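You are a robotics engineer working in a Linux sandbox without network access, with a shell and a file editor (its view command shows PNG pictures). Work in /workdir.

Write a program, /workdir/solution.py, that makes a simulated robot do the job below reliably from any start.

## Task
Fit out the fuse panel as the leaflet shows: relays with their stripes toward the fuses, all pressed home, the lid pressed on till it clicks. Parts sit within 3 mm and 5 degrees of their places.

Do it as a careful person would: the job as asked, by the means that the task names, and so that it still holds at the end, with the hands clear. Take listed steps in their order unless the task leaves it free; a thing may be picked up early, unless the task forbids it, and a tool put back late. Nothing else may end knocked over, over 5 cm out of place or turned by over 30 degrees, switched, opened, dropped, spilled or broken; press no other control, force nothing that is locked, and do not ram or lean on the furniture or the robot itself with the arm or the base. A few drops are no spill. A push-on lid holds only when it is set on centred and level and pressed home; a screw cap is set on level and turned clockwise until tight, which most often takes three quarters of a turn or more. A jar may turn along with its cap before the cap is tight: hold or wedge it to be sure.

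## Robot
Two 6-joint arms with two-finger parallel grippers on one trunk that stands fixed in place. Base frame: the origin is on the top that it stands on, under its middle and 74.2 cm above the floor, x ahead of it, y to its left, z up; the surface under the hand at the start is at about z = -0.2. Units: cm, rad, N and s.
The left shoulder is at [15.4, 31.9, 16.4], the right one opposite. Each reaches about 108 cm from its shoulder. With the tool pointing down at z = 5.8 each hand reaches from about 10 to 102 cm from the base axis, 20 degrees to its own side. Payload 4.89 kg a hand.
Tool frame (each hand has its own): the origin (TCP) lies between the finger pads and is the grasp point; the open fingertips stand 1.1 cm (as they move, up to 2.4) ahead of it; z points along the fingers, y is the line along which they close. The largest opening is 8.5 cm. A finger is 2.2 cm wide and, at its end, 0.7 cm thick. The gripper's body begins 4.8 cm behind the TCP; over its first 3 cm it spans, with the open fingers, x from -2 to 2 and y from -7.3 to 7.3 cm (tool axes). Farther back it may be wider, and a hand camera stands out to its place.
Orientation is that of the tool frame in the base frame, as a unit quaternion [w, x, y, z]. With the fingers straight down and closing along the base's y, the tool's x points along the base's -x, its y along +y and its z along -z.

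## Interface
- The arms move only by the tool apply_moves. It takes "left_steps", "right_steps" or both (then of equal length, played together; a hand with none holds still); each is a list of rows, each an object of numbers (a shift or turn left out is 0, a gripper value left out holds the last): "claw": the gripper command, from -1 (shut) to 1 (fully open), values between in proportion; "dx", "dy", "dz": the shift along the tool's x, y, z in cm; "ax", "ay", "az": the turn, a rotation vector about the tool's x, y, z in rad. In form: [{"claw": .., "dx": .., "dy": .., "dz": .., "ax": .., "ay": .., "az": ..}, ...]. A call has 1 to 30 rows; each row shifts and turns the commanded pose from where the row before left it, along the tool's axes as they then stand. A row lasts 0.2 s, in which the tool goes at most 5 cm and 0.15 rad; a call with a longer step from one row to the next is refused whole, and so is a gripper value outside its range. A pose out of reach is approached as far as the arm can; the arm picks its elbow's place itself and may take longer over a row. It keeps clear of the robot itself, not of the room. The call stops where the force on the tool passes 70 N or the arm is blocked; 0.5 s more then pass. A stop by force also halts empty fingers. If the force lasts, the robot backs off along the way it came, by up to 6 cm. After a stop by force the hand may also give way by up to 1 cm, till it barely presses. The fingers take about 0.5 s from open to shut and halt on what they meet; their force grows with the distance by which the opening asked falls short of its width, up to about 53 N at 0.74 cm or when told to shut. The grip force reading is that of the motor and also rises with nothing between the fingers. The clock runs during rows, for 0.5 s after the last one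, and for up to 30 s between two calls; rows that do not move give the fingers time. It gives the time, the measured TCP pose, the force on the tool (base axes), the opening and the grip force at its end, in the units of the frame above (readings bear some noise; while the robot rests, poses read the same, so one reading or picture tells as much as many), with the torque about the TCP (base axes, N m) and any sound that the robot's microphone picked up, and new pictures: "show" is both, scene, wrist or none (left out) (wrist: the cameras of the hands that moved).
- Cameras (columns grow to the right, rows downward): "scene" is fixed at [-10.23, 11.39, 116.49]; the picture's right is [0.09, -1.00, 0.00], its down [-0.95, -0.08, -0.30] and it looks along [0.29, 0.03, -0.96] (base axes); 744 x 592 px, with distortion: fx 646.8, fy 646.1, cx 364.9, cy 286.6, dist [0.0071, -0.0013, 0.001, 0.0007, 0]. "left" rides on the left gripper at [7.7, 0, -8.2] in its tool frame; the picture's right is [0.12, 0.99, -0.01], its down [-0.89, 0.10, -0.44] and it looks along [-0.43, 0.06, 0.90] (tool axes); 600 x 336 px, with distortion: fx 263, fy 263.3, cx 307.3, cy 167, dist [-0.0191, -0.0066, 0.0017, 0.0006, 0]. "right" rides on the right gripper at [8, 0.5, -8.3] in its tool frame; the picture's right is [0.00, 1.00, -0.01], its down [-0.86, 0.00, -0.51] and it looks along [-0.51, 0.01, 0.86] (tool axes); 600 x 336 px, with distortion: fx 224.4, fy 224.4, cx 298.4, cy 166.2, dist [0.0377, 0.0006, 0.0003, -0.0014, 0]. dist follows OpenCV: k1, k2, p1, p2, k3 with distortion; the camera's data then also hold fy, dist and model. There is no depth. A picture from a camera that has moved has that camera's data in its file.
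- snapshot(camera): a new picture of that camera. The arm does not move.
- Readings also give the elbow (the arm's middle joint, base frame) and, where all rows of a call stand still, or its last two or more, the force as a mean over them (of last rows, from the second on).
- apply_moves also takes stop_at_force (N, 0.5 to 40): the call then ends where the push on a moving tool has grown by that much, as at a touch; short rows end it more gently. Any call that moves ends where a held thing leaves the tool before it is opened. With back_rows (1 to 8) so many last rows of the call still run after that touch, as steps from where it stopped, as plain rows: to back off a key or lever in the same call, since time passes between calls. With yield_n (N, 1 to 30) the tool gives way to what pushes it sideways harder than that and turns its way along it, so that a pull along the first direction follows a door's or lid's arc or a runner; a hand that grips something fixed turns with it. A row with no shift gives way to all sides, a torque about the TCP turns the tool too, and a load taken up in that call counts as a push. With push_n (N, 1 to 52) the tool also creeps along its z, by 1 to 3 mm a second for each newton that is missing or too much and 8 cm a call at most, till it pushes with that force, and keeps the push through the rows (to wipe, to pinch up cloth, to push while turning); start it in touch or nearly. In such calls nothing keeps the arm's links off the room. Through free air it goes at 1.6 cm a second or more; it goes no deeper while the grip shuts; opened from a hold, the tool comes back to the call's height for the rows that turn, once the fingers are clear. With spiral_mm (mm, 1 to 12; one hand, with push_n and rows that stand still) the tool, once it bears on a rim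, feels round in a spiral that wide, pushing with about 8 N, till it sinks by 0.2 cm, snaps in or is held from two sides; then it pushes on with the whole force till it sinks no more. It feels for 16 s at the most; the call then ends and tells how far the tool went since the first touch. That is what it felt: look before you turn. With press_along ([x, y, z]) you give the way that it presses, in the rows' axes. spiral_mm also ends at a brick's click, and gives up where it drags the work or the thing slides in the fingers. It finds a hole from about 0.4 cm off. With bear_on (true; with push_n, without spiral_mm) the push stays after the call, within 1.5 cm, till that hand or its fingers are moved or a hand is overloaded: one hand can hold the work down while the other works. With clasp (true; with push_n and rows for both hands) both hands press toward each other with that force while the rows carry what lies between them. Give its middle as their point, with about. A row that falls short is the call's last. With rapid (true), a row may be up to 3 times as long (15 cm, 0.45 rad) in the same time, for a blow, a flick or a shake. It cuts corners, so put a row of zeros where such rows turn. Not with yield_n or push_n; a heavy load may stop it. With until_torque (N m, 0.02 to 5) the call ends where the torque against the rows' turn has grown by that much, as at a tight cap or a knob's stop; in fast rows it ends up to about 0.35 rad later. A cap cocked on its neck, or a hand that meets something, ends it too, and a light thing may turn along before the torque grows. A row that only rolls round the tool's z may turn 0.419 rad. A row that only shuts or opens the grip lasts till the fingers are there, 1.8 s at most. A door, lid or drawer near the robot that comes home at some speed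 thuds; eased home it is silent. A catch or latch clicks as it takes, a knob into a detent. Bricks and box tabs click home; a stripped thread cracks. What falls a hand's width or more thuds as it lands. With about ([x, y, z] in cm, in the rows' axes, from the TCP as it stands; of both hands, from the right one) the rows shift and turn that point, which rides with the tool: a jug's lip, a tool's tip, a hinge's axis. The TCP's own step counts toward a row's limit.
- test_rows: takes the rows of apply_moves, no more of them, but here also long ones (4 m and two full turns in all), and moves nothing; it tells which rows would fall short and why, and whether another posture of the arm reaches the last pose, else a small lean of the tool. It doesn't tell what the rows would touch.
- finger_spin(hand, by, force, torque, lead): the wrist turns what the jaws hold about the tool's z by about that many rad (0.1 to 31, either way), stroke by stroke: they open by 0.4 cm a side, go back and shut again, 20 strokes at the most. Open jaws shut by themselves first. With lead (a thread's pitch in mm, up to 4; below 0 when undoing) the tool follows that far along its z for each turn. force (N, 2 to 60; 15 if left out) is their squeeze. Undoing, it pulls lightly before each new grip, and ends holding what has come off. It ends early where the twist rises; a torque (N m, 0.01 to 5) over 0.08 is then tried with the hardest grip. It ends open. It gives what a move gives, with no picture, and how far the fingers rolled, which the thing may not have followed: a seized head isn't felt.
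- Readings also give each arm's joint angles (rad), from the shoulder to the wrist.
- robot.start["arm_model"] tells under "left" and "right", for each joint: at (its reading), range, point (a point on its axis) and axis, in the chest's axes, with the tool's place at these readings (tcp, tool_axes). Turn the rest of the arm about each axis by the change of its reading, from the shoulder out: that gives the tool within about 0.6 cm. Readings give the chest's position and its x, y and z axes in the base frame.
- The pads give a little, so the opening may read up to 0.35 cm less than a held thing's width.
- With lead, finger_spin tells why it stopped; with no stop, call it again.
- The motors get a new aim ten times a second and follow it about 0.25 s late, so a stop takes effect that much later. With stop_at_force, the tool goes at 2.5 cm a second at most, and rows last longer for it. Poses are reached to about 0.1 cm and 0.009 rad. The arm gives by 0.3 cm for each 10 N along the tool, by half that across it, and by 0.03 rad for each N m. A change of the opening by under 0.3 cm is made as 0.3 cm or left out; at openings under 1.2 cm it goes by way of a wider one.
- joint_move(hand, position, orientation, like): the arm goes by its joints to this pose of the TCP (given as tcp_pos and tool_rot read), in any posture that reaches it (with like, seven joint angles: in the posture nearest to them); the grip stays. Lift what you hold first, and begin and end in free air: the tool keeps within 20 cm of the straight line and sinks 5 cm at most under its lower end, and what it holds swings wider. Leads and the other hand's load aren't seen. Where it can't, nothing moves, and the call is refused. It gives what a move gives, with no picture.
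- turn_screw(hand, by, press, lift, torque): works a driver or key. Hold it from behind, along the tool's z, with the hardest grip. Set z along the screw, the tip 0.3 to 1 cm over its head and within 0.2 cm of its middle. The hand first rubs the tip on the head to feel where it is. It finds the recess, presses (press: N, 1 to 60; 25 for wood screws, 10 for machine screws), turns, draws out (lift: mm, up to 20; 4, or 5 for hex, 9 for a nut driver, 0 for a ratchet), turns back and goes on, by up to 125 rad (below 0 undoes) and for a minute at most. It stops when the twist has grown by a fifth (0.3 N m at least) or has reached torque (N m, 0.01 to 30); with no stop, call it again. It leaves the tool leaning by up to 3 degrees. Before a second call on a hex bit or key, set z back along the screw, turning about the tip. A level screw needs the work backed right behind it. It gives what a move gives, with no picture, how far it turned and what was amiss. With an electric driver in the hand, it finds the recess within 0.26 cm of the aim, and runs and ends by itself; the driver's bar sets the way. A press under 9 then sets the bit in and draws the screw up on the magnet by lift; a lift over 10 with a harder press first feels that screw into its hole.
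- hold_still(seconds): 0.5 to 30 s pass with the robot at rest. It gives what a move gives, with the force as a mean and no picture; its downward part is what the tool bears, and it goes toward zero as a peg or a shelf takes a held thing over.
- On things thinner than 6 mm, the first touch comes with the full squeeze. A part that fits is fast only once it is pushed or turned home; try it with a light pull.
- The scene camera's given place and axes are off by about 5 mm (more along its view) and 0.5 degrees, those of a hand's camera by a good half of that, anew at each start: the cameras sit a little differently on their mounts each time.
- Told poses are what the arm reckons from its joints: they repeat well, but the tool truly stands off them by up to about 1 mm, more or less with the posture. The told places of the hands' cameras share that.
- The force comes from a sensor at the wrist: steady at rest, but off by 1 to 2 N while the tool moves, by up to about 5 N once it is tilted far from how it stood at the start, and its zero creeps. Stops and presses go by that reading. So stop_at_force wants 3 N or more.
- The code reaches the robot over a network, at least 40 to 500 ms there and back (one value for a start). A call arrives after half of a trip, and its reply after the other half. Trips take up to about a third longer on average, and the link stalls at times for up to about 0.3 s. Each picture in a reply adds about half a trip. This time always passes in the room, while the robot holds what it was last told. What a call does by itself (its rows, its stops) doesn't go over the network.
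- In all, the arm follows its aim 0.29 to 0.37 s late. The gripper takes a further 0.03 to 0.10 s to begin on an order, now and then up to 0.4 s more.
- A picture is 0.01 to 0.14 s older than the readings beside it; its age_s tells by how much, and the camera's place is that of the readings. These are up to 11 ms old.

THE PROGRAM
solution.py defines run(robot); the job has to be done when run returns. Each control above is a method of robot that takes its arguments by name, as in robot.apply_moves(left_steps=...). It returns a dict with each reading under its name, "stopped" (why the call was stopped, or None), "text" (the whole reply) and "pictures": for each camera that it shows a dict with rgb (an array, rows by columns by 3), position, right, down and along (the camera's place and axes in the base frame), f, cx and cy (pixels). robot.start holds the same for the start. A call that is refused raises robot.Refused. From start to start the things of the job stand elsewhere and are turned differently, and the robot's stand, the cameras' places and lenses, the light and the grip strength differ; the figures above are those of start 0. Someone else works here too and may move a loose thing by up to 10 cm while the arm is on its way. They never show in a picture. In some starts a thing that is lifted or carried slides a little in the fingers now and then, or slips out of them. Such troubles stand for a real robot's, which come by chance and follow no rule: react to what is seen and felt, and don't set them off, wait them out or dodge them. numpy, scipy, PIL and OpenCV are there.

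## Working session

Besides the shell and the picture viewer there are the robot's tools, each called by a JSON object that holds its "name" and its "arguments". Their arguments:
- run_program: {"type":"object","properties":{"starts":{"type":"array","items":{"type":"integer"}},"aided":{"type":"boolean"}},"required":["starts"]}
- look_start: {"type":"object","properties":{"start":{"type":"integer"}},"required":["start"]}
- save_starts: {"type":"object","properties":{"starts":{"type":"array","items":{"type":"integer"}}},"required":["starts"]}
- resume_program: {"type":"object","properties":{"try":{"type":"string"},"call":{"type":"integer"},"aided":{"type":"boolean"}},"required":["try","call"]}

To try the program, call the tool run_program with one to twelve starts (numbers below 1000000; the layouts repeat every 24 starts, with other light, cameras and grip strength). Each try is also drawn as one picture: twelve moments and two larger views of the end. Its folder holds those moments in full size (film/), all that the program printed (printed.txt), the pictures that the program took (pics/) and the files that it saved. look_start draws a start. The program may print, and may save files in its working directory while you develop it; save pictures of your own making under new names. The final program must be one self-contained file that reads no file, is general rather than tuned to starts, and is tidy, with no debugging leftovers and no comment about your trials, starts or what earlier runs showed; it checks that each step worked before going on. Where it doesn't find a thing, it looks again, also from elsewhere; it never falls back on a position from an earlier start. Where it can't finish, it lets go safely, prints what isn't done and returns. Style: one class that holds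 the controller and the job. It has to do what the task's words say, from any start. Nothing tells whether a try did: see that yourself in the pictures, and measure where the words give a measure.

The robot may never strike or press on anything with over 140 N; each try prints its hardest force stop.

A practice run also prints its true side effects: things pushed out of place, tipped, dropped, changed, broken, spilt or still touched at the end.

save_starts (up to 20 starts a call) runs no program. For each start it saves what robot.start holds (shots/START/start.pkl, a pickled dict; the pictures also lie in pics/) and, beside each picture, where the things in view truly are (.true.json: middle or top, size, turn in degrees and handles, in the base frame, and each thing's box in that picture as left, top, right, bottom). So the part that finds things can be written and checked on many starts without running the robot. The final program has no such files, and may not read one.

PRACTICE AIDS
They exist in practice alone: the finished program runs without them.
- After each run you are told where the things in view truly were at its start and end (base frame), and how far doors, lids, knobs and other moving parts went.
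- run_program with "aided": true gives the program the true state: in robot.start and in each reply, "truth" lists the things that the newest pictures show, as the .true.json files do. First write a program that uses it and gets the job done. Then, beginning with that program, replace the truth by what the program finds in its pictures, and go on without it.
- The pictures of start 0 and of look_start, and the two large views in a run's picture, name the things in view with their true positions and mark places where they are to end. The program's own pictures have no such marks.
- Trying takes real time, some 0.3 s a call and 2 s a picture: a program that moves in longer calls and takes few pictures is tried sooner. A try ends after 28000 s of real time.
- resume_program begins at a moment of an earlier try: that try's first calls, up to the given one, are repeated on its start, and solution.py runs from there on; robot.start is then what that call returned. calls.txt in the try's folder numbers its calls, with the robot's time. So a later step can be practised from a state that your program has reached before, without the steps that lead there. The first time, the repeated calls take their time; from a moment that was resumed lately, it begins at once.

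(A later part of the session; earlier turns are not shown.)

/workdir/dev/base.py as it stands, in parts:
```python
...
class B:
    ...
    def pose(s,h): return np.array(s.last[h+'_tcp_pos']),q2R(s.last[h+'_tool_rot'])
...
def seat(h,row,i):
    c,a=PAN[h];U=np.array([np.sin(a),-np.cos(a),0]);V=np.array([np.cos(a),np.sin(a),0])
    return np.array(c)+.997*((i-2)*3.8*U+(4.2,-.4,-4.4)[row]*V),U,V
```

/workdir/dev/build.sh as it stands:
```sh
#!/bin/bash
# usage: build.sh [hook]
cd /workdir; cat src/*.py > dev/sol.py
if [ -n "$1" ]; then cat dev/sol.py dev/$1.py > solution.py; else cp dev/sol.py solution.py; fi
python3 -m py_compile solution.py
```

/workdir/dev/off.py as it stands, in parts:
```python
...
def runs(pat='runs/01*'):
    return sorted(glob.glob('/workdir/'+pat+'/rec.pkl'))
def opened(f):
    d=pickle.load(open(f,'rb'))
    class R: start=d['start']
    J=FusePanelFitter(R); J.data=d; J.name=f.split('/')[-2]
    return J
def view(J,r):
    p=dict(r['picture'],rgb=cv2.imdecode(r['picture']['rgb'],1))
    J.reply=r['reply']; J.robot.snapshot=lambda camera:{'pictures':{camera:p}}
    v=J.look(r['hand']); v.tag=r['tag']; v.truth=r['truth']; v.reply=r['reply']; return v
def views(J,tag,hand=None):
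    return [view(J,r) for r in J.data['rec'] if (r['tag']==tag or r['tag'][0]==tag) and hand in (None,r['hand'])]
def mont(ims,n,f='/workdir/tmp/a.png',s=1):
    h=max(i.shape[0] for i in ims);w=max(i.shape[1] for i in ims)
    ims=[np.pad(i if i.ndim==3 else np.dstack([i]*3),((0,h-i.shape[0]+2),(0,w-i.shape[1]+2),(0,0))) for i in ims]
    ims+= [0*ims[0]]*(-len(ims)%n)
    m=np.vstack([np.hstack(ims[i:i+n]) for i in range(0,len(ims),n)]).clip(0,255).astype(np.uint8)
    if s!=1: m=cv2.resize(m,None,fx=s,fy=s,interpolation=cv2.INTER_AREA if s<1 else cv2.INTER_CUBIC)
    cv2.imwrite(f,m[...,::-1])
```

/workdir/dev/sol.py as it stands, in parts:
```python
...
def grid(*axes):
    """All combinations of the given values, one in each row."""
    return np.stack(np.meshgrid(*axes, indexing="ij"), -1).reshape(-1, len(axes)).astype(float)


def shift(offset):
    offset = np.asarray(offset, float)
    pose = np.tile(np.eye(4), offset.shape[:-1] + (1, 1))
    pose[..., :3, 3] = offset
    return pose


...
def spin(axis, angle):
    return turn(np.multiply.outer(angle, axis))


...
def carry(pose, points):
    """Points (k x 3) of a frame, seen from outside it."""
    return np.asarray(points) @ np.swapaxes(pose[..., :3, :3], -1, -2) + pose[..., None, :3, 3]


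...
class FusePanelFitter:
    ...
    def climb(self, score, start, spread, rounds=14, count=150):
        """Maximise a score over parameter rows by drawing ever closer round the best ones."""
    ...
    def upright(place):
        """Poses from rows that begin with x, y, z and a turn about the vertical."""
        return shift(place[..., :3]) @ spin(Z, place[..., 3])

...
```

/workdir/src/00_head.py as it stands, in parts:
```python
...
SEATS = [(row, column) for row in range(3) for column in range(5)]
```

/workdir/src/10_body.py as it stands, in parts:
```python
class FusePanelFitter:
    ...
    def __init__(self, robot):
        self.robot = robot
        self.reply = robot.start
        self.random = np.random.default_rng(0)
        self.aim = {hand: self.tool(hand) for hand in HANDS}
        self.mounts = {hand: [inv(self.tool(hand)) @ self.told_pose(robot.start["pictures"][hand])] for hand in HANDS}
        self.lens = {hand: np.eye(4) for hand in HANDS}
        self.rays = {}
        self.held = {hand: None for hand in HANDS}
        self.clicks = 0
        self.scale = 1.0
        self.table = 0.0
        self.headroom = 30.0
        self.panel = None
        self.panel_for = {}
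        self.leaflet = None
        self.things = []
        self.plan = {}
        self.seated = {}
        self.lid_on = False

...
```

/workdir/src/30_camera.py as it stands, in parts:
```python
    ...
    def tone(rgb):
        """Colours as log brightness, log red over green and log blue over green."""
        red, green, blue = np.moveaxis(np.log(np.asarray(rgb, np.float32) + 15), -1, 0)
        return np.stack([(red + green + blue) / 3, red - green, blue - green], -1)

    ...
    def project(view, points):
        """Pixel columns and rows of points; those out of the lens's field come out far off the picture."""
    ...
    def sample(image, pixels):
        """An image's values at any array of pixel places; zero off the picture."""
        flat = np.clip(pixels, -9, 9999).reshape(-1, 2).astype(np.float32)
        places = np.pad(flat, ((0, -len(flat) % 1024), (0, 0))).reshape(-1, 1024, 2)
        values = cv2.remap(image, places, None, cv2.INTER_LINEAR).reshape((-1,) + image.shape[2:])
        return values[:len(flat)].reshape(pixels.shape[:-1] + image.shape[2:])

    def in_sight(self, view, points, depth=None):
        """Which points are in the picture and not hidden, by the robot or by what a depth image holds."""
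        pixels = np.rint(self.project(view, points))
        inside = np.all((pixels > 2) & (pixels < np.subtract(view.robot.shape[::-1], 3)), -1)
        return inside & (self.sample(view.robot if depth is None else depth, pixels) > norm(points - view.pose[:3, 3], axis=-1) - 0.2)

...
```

View /workdir/tmp/a.png

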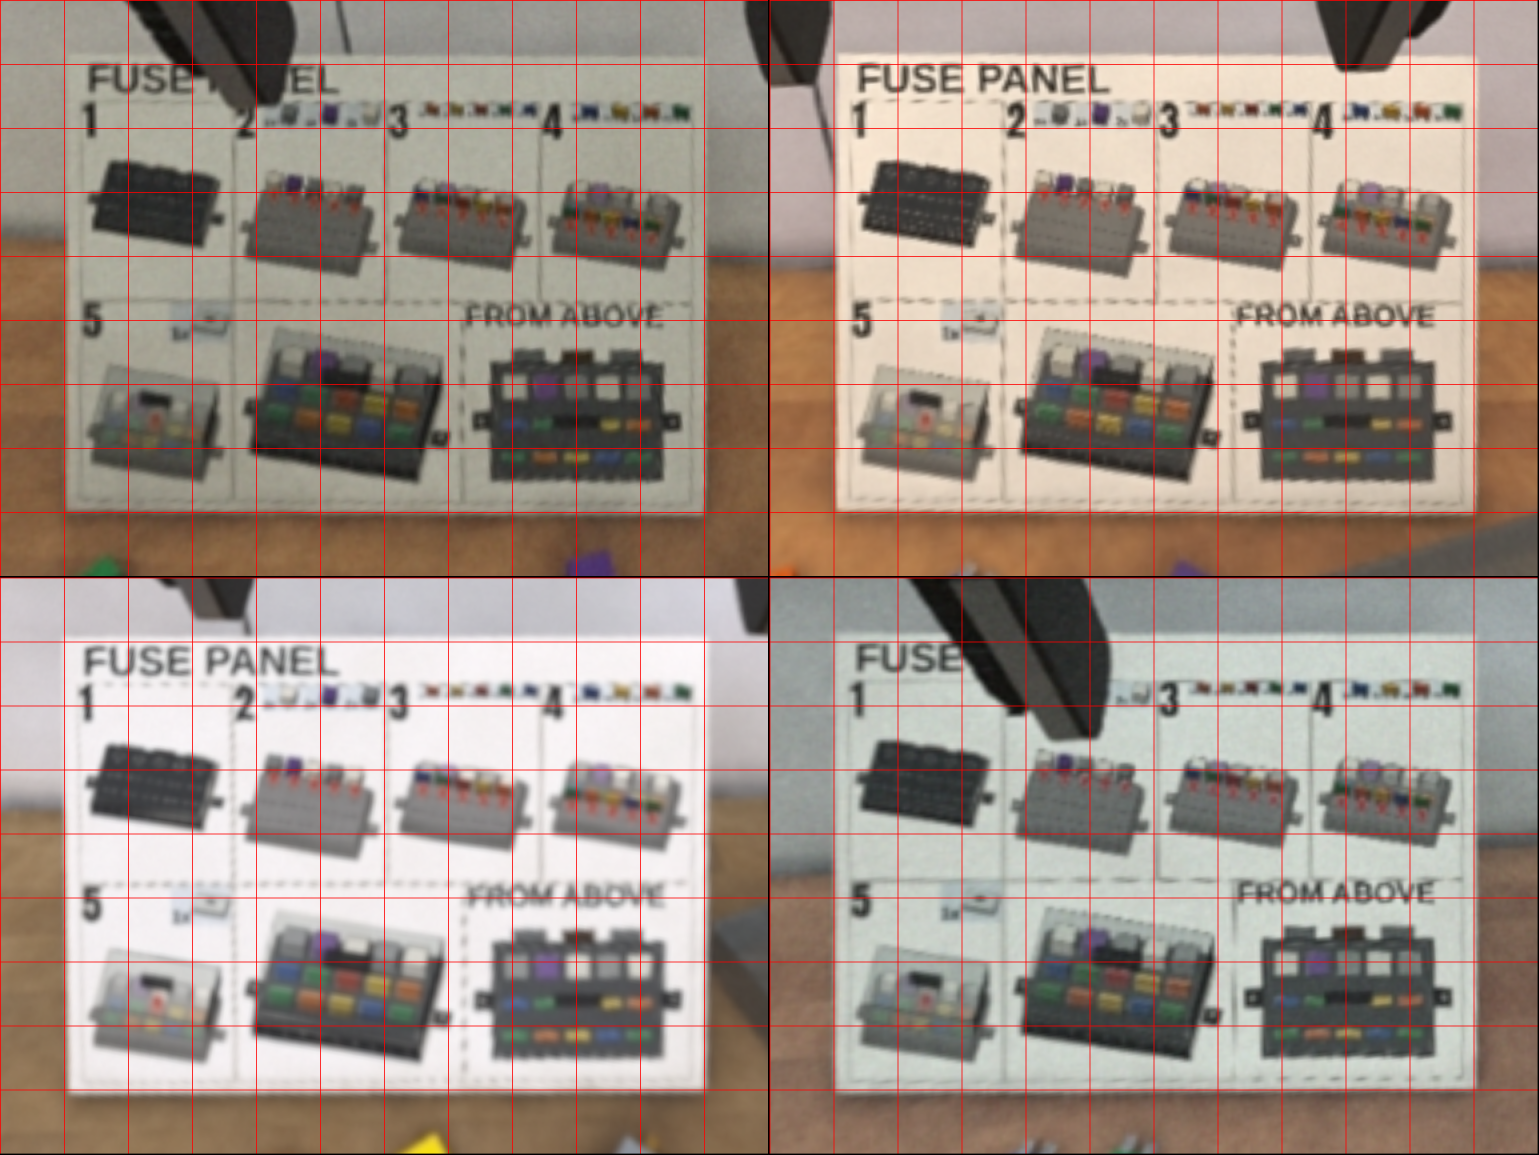

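```bash
cd /workdir; python3 - <<'E'
import sys; sys.path.insert(0,'dev')
from off import *
ims=[];lid=[]
for f in runs():
    J=opened(f)
    for v in views(J,'close'):
        c=J.project(v,np.array(v.tag[2]))
        if 'lid' in v.tag[1]: lid.append(v.picture['rgb']); continue
        ims.append(cv2.getRectSubPix(v.picture['rgb'],(90,90),tuple(c)))
mont(ims,12,s=1.7); mont(lid[:12],3,'tmp/b.png')
E
```

```text
(no output)
```

View /workdir/tmp/a.png

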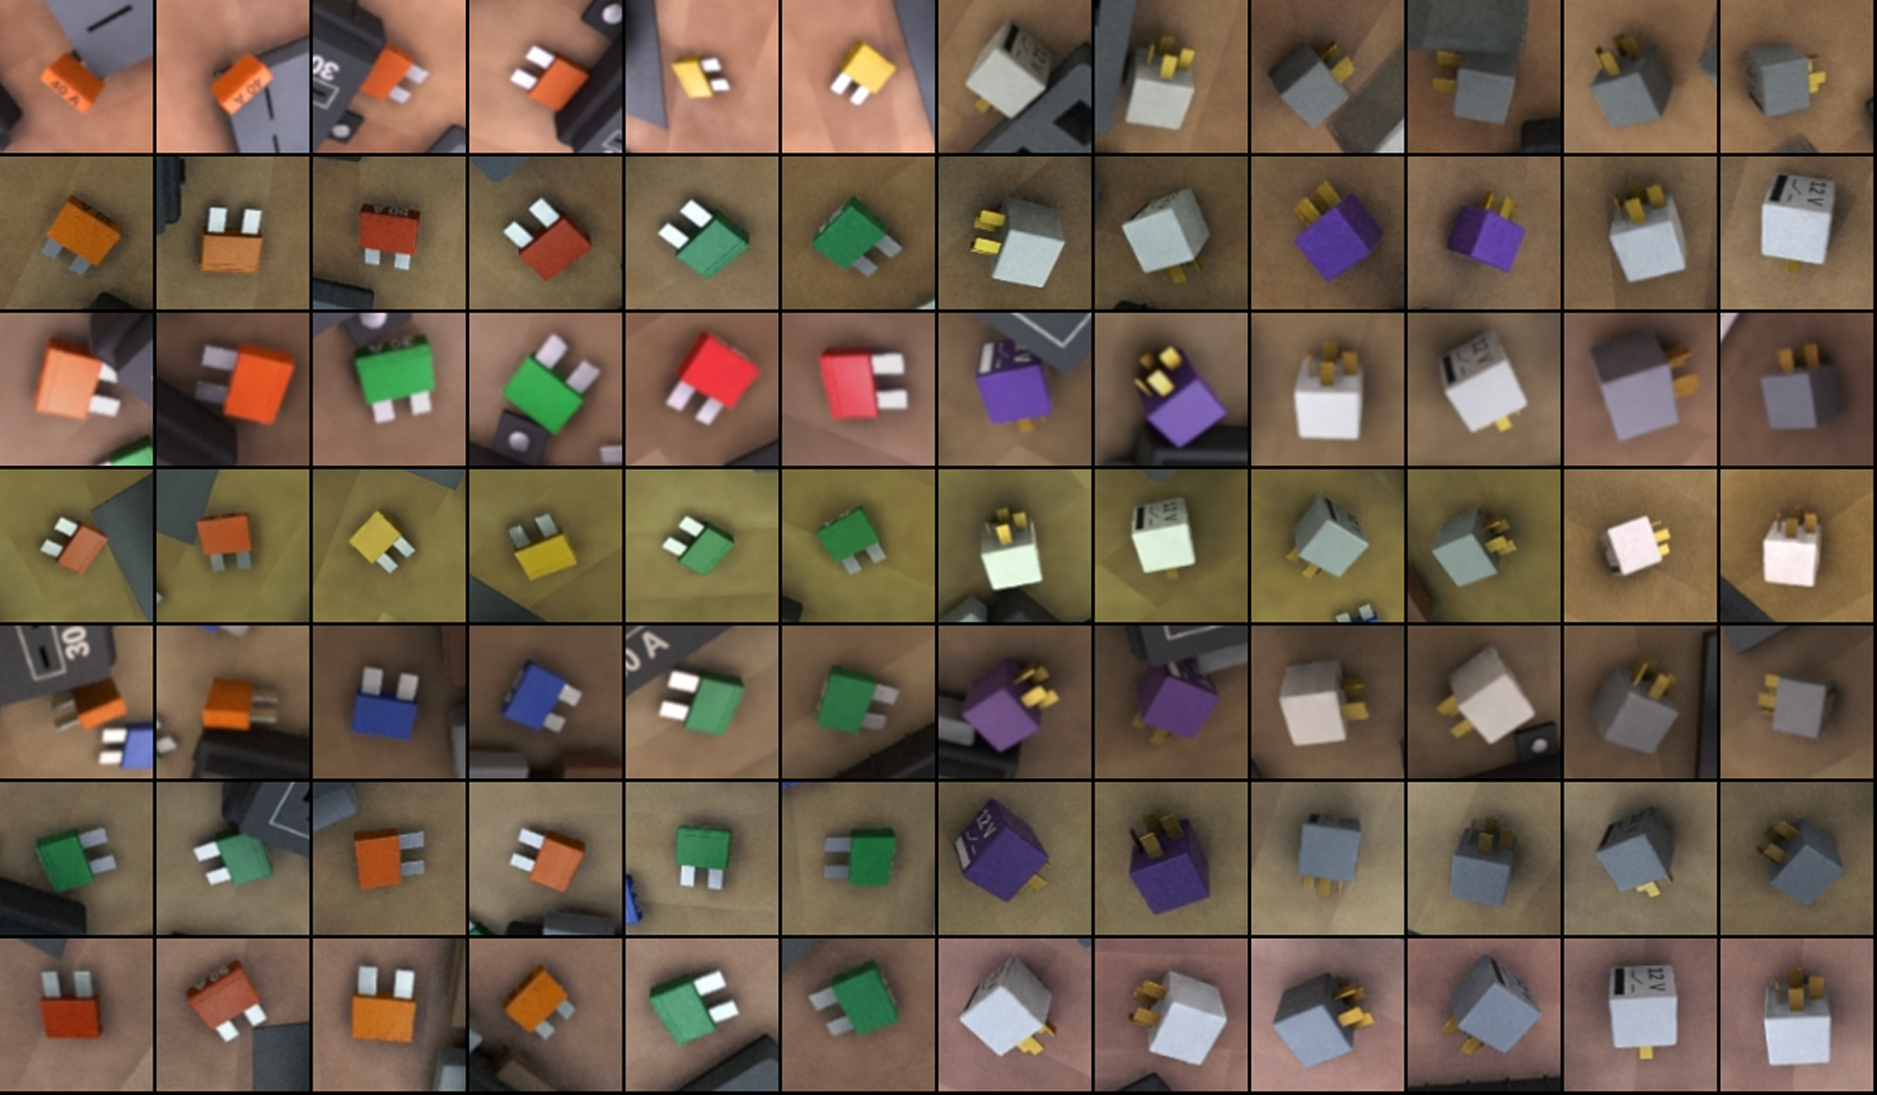

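View /workdir/tmp/b.png

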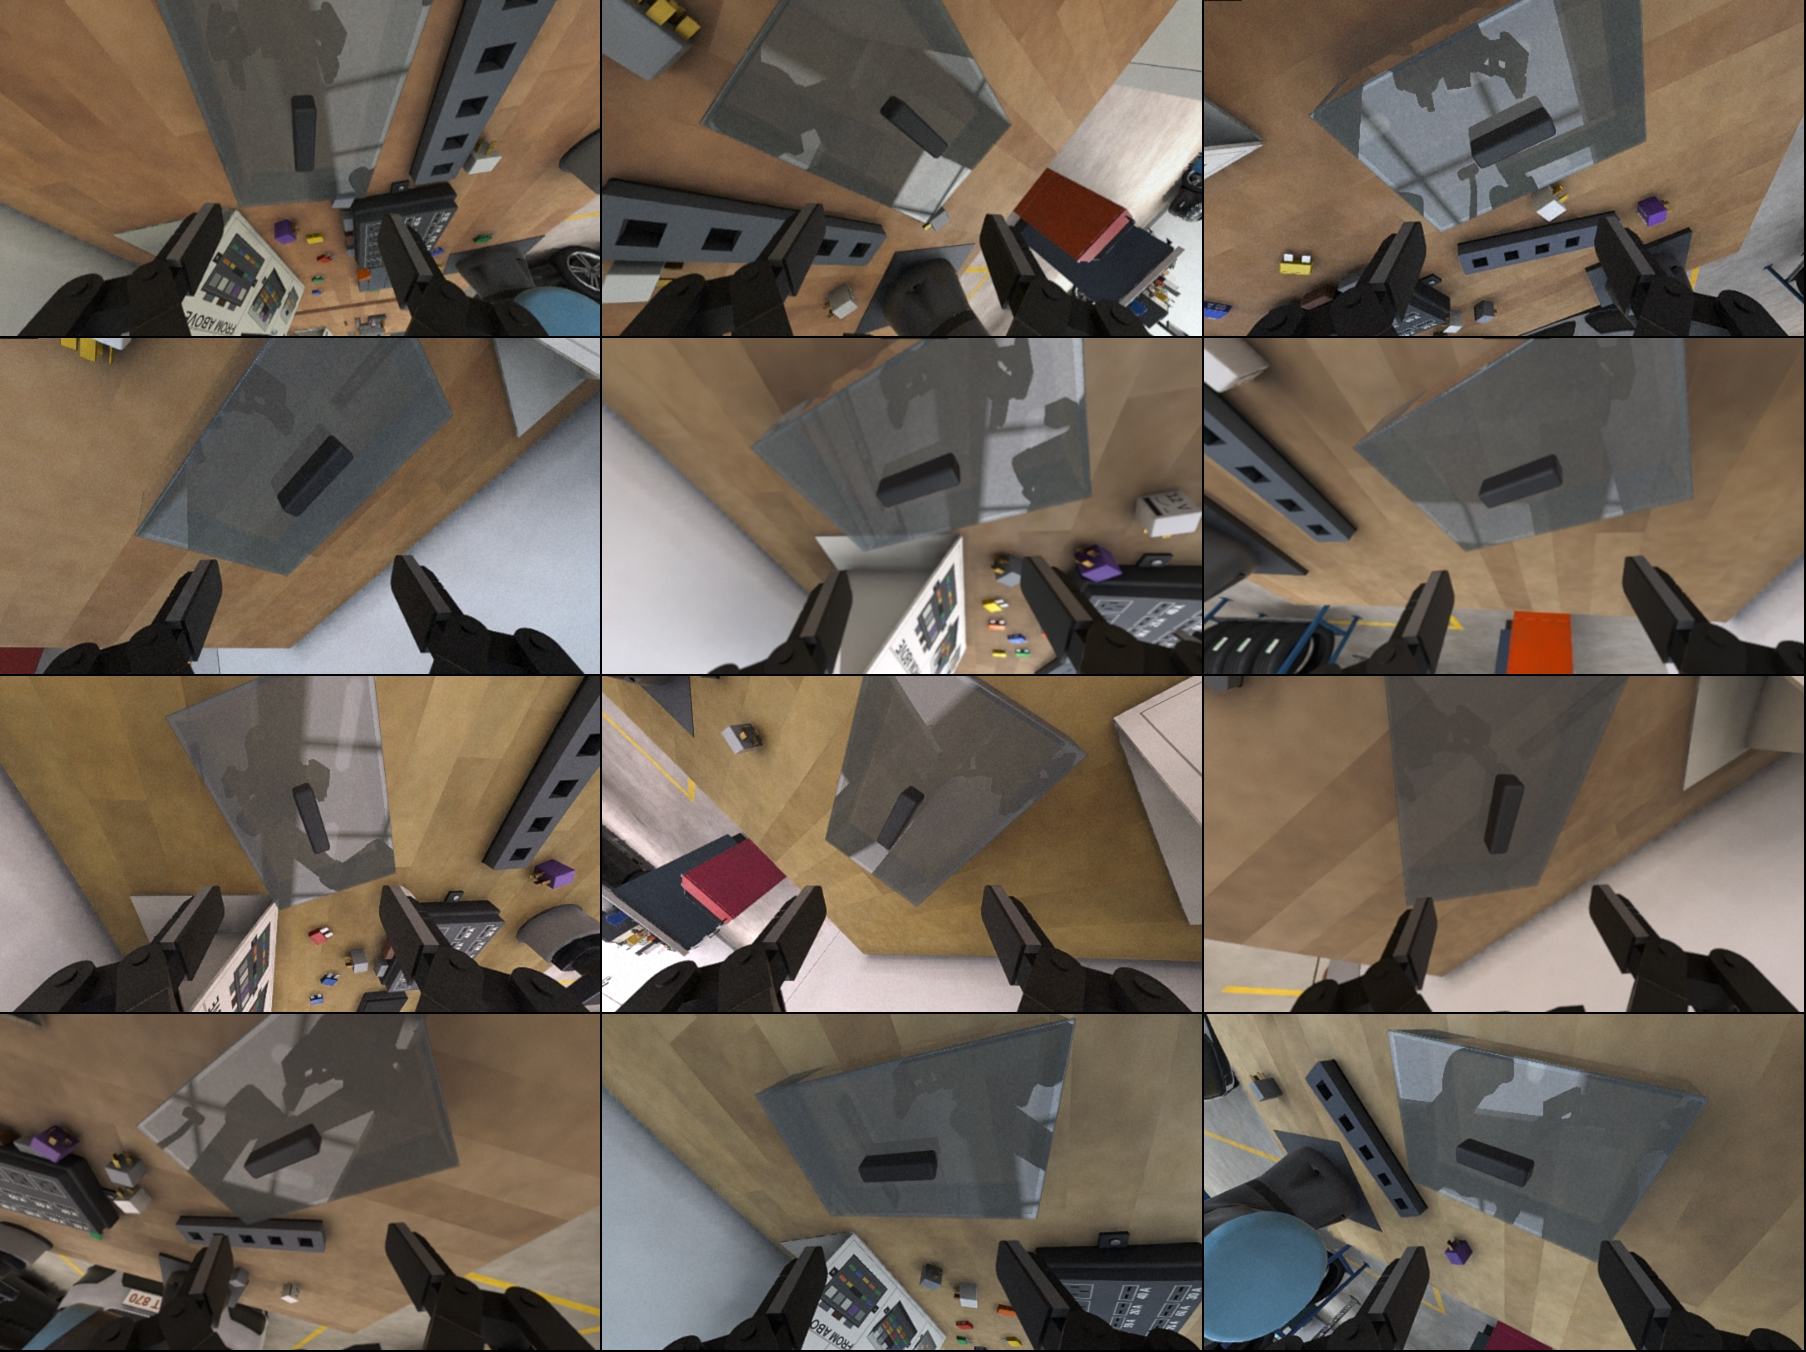

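```bash
cd /workdir; cat >> src/00_head.py <<'E'

# The leaflet leans back. Its drawings, in sheet widths from the middle of its foot: middle, half
# size and tilt. The last two show the finished panel, aslant and from above.
LEAFLET_SLOPE = 1.04
LEAFLET_HEIGHT = 0.71
DRAWINGS = np.array([(-0.356, 0.481, 0.090, 0.055, -0.16), (-0.116, 0.440, 0.092, 0.058, -0.16),
                     (0.123, 0.447, 0.090, 0.056, -0.16), (0.362, 0.447, 0.090, 0.056, -0.16),
                     (-0.356, 0.130, 0.093, 0.066, -0.16), (-0.060, 0.157, 0.138, 0.090, -0.16),
                     (0.301, 0.141, 0.135, 0.093, 0.0)])
E
cat > src/45_leaflet.py <<'E'

    # ------------------------------------------------------------------ the leaflet

    def sheet(self, rows):
        """Leaflet poses from rows of x, y, z, turn, width, slope and lean."""
        return self.upright(rows) @ spin(X, rows[..., 5]) @ spin(Z, rows[..., 6])

    def drawing_score(self, view, drawings, margin):
        """A score for leaflet rows: how much darker the drawings are than the paper just round them."""
        ring = np.array([(a, b, 0) for edge in (-1, 1) for along in (-0.8, -0.4, 0.4, 0.8) for a, b in ((edge, along), (along, edge))])
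        inner, outer = (np.vstack([carry(shift((u, v, 0)) @ spin(Z, tilt), ring * (wide + grow, high + grow, 0))
                                   for u, v, wide, high, tilt in drawings]) for grow in (-margin, margin))
        light = cv2.GaussianBlur(view.tone[..., 0], (0, 0), 1.5)

        def score(rows):
            ink, paper = (self.sample(light, self.project(view, carry(self.sheet(rows), points * rows[:, 4, None, None])))
                          for points in (inner, outer))
            return np.mean(np.tanh(2 * (paper - ink)) * (ink > 2), 1)
        return score

    def find_leaflet(self, view):
        """The leaflet as a wide picture shows it, or None."""
        rows = grid(np.arange(38, 70, 1.2), np.arange(-35, 35, 1.2), [self.table], np.arange(-2.1, -1, 0.1), [43], [LEAFLET_SLOPE], [0])
        coarse, fine = self.drawing_score(view, DRAWINGS, 0.025), self.drawing_score(view, DRAWINGS, 0.012)
        scores = np.concatenate([coarse(batch) for batch in np.array_split(rows, 20)])
        fits = [self.climb(fine, rows[i], (0.8, 0.8, 0, 0.05, 1.5, 0, 0)) for i in np.argsort(-scores)[:6]]
        row, quality = max(fits, key=lambda fit: fit[1])
        return Item(row=row, pose=self.sheet(row), size=(row[4], LEAFLET_HEIGHT * row[4]), q=quality) if quality > 0.4 else None

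    def hue(self, hand, rgb):
        """The hue angle and the saturation of colours that this hand's camera saw."""
        red, green, blue = balanced = np.moveaxis(rgb / self.white[hand], -1, 0)
        return np.arctan2(np.sqrt(3) * (green - blue), 2 * red - green - blue), 1 - balanced.min(0) / (balanced.max(0) + 1e-6)

    def read_leaflet(self, view):
        """The colour that the leaflet shows in each seat. Its greys give the camera's white balance."""
        row = self.climb(self.drawing_score(view, DRAWINGS[-2:], 0.02), self.leaflet.row, (0.7, 0.7, 0.7, 0.02, 0, 0.01, 0.01))[0]
        row, quality = self.climb(self.drawing_score(view, DRAWINGS[-1:], 0.004), row, (0.2, 0.2, 0.2, 0.01, 0, 0.01, 0.01), 20)
        spots = np.array([(0.302 + 0.0487 * (column - 2), (0.1955, 0.1365, 0.0855)[line], 0) for line, column in SEATS])
        spots[SEATS.index((1, 2))] = (-0.061, 0.176, 0)  # from above, the lid's handle hides this seat
        patches = carry(self.sheet(row), (spots[:, None] + grid(np.linspace(-0.006, 0.006, 7), (-0.002, 0, 0.002), [0])) * row[4])
        if quality < 0.5 or not self.in_sight(view, patches).all():
            raise RuntimeError("the leaflet cannot be read")
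        rgb = view.picture["rgb"].astype(np.float32)
        page = carry(self.sheet(row), grid(np.linspace(-0.2, 0.48, 60), np.linspace(0.02, 0.5, 40), [0]) * row[4])
        greys = self.sample(rgb, self.project(view, page[self.in_sight(view, page)]))
        greys = greys[(greys.max(1) < 245) & (greys.min(1) > 30)]
        self.white[view.hand] = np.median(greys / greys.mean(1, keepdims=True), 0)
        view.row, view.q, view.spots = row, quality, spots
        return np.median(self.sample(rgb, self.project(view, patches)), 1)
E
sed -i 's/^        self.rays = {}/        self.rays = {}\n        self.white = {}/' src/10_body.py
dev/build.sh collect; python3 - <<'E'
import sys; sys.path.insert(0,'dev')
from off import *
ims=[]
for f in runs():
    J=opened(f); v=views(J,'wide'); t=time.time(); L=J.leaflet=J.find_leaflet(v[1]); L0=J.find_leaflet(v[0]); print(J.name,L.row,round(L.q,2),L0 and (L0.row-L.row,round(L0.q,2)),round(time.time()-t,1))
    for v in views(J,'leaf'):
        try: c=J.read_leaflet(v)
        except RuntimeError as e: print(e); continue
        h,s=J.hue(v.hand,c); print('   ',round(v.q,2),np.degrees(h).round().astype(int),s[:5],s[5:].min().round(2),c[:5].mean(1).round())
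        g=grid(np.linspace(.3,0,240),np.linspace(-.25,.5,600),[0])[:,[1,0,2]]*v.row[4]
        im=J.sample(v.picture['rgb'],J.project(v,carry(J.sheet(v.row),g))).reshape(240,600,3).copy()
        for s in v.spots: cv2.circle(im,(int((s[0]+.25)*800),int((.3-s[1])*800)),1,(255,255,255),-1)
        ims.append(im)
mont(ims[:9],3)
E
```

```text
010_start24 [52.65 11.95  0.   -1.67 44.63  1.04  0.  ] 0.77 (array([ 0.13,  0.02,  0.  , -0.  ,  0.05,  0.  ,  0.  ]), 0.59) 0.4
    0.84 [  88  -92 -168   95 -142 -133  146   13   52   27  146   28   53 -133  147] [0.03 0.41 0.04 0.04 0.05] 0.46 [138.  78.  94. 134.  89.]
    0.69 [  84  -92 -162   81 -154 -131  147   13   53   28  145   28   53 -133  147] [0.03 0.41 0.04 0.02 0.05] 0.47 [142.  83.  99. 143.  94.]
011_start25 [53.94 -3.99  0.   -1.32 46.31  1.04  0.  ] 0.78 (array([-0.  ,  0.14,  0.  ,  0.  ,  0.03,  0.  ,  0.  ]), 0.67) 0.4
011_start26 [51.71 11.45  0.   -1.54 39.5   1.04  0.  ] 0.76 (array([-0.12, -0.15,  0.  ,  0.02, -0.03,  0.  ,  0.  ]), 0.61) 0.4
011_start27 [53.37 -5.7   0.   -1.63 43.32  1.04  0.  ] 0.77 (array([ 0.02, -0.05,  0.  , -0.  , -0.02,  0.  ,  0.  ]), 0.73) 0.4
011_start28 [54.03  9.99  0.   -1.38 42.57  1.04  0.  ] 0.73 (array([0.29, 0.09, 0.  , 0.  , 0.13, 0.  , 0.  ]), 0.68) 0.4
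011_start29 [56.94  6.97  0.   -1.53 40.19  1.04  0.  ] 0.78 (array([-0.34, -0.14,  0.  ,  0.  , -0.14,  0.  ,  0.  ]), 0.61) 0.5
    0.87 [-154  -98   59 -171   83 -136  141    5   48   22  138   22   48 -136  144] [0.04 0.4  0.04 0.05 0.04] 0.43 [ 93.  75. 127.  85. 126.]
    0.85 [-165 -100   70 -171   72 -136  141    6   49   23  141   23   50 -136  141] [0.06 0.38 0.03 0.04 0.02] 0.44 [ 92.  78. 137.  94. 140.]
011_start30 [50.26  6.65  0.   -1.49 41.42  1.04  0.  ] 0.76 (array([ 0.05, -0.06,  0.  ,  0.  , -0.04,  0.  ,  0.  ]), 0.62) 0.5
    0.85 [ 172  -94   70  166   62 -138  136    6   48   21  136   23   49 -136  137] [0.03 0.38 0.03 0.02 0.03] 0.42 [145. 118. 193. 131. 185.]
    0.84 [ 176  -95   68 -178   71 -136  137    6   49   22  137   21   48 -136  137] [0.02 0.38 0.03 0.03 0.03] 0.4 [136. 116. 203. 142. 205.]
011_start31 [51.24  4.81  0.   -1.69 39.84  1.04  0.  ] 0.75 (array([ 0.16, -0.08,  0.  ,  0.01, -0.22,  0.  ,  0.  ]), 0.64) 0.4
    0.82 [  73 -102  169   59  165 -140  132   -1   44   16  133   15   43 -140  132] [0.03 0.39 0.03 0.04 0.02] 0.41 [156.  88. 101. 143.  96.]
    0.82 [  77 -104  176   72  161 -141  133    0   44   16  134   15   45 -141  133] [0.03 0.39 0.03 0.04 0.04] 0.41 [138.  79. 100. 144.  96.]
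011_start32 [53.59 -4.89  0.   -1.5  41.78  1.04  0.  ] 0.76 (array([-0.14, -0.05,  0.  ,  0.  , -0.03,  0.  ,  0.  ]), 0.65) 0.4
    0.84 [  76  -97 -172  102 -171 -134  143   10   51   27  144   26   51 -136  144] [0.03 0.4  0.04 0.04 0.05] 0.45 [134.  71.  83. 124.  82.]
    0.84 [  92  -96 -168  114 -160 -135  144   11   51   26  144   26   51 -134  144] [0.04 0.41 0.06 0.03 0.06] 0.44 [140.  79.  94. 143.  98.]
011_start33 [59.35  3.3   0.   -1.52 39.62  1.04  0.  ] 0.78 (array([ 0.09, -0.02,  0.  ,  0.  ,  0.07,  0.  ,  0.  ]), 0.72) 0.4
    0.87 [-161 -101   89 -162   94 -139  136    3   46   19  137   20   47 -138  139] [0.07 0.43 0.05 0.07 0.03] 0.49 [ 77.  63. 108.  73. 110.]
    0.86 [-169 -102   81 -162   88 -138  138    3   46   20  136   20   46 -139  136] [0.04 0.41 0.03 0.06 0.04] 0.47 [ 80.  68. 119.  82. 121.]
011_start34 [52.16 -6.2   0.   -1.76 43.73  1.04  0.  ] 0.77 (array([ 0.33, -0.06,  0.  ,  0.  ,  0.26,  0.  ,  0.  ]), 0.68) 0.4
011_start35 [55.61 13.19  0.   -1.7  45.63  1.04  0.  ] 0.78 (array([ 0.13, -0.03,  0.  ,  0.01, -0.11,  0.  ,  0.  ]), 0.62) 0.4
    0.88 [  81 -101  162   83  162 -142  131   -4   43   15  131   14   43 -141  133] [0.03 0.36 0.04 0.04 0.03] 0.39 [155.  89. 109. 147.  97.]
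the leaflet cannot be read
011_start36 [53.89 -4.06  0.   -1.54 43.65  1.04  0.  ] 0.78 (array([ 0.2 , -0.01,  0.  ,  0.01,  0.16,  0.  ,  0.  ]), 0.49) 0.4
```

View /workdir/tmp/a.png

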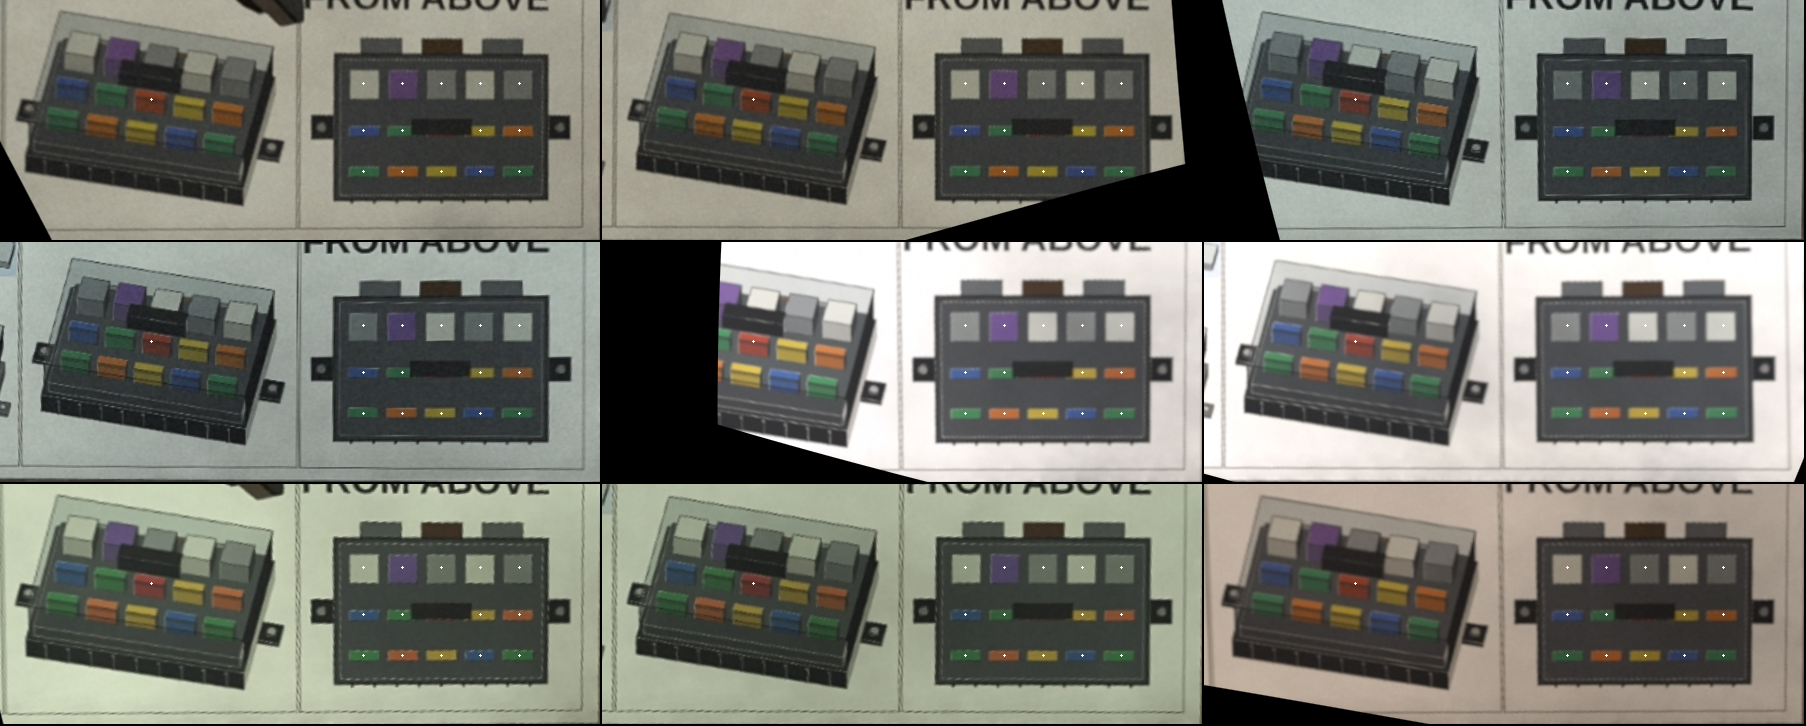

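```bash
cd /workdir; python3 - <<'E'
import sys; sys.path.insert(0,'dev')
from off import *
J=opened([f for f in runs() if 'start32' in f][0]); v=views(J,'survey')
for x in v: print(x.hand,x.pose[:3,3],x.pose[:3,2],x.picture['f'])
mont([np.where((x.robot<900)[...,None],x.picture['rgb']*(1,.5,.5)+(50,0,0),x.picture['rgb']) for x in v],3)
cv2.imwrite('tmp/b.png',J.data['start']['pictures']['scene']['rgb'][...,::-1])
E
```

```text
right [26.46 -9.88 28.82] [-0.16  0.01 -0.99] 233.8
right [ 34.09 -11.96  29.75] [ 0.49  0.02 -0.87] 233.8
right [ 40.83 -37.89  30.37] [ 0.4   0.01 -0.91] 233.8
right [ 40.87 -41.95  27.7 ] [-0.25  0.02 -0.97] 233.8
right [22.64 19.48 28.55] [-0.07  0.3  -0.95] 233.8
right [35.97 21.99 30.37] [ 0.22  0.21 -0.95] 233.8
left [26.6  10.02 28.77] [-0.28 -0.04 -0.96] 231.4
left [34.09 12.13 29.66] [ 0.38 -0.04 -0.93] 231.4
left [41.   38.08 30.35] [ 0.29 -0.03 -0.96] 231.4
left [39.32 43.74 30.68] [-0.28 -0.09 -0.96] 231.4
left [ 22.58 -19.38  28.61] [-0.18 -0.31 -0.93] 231.4
left [ 36.08 -21.84  30.45] [ 0.09 -0.23 -0.97] 231.4
```

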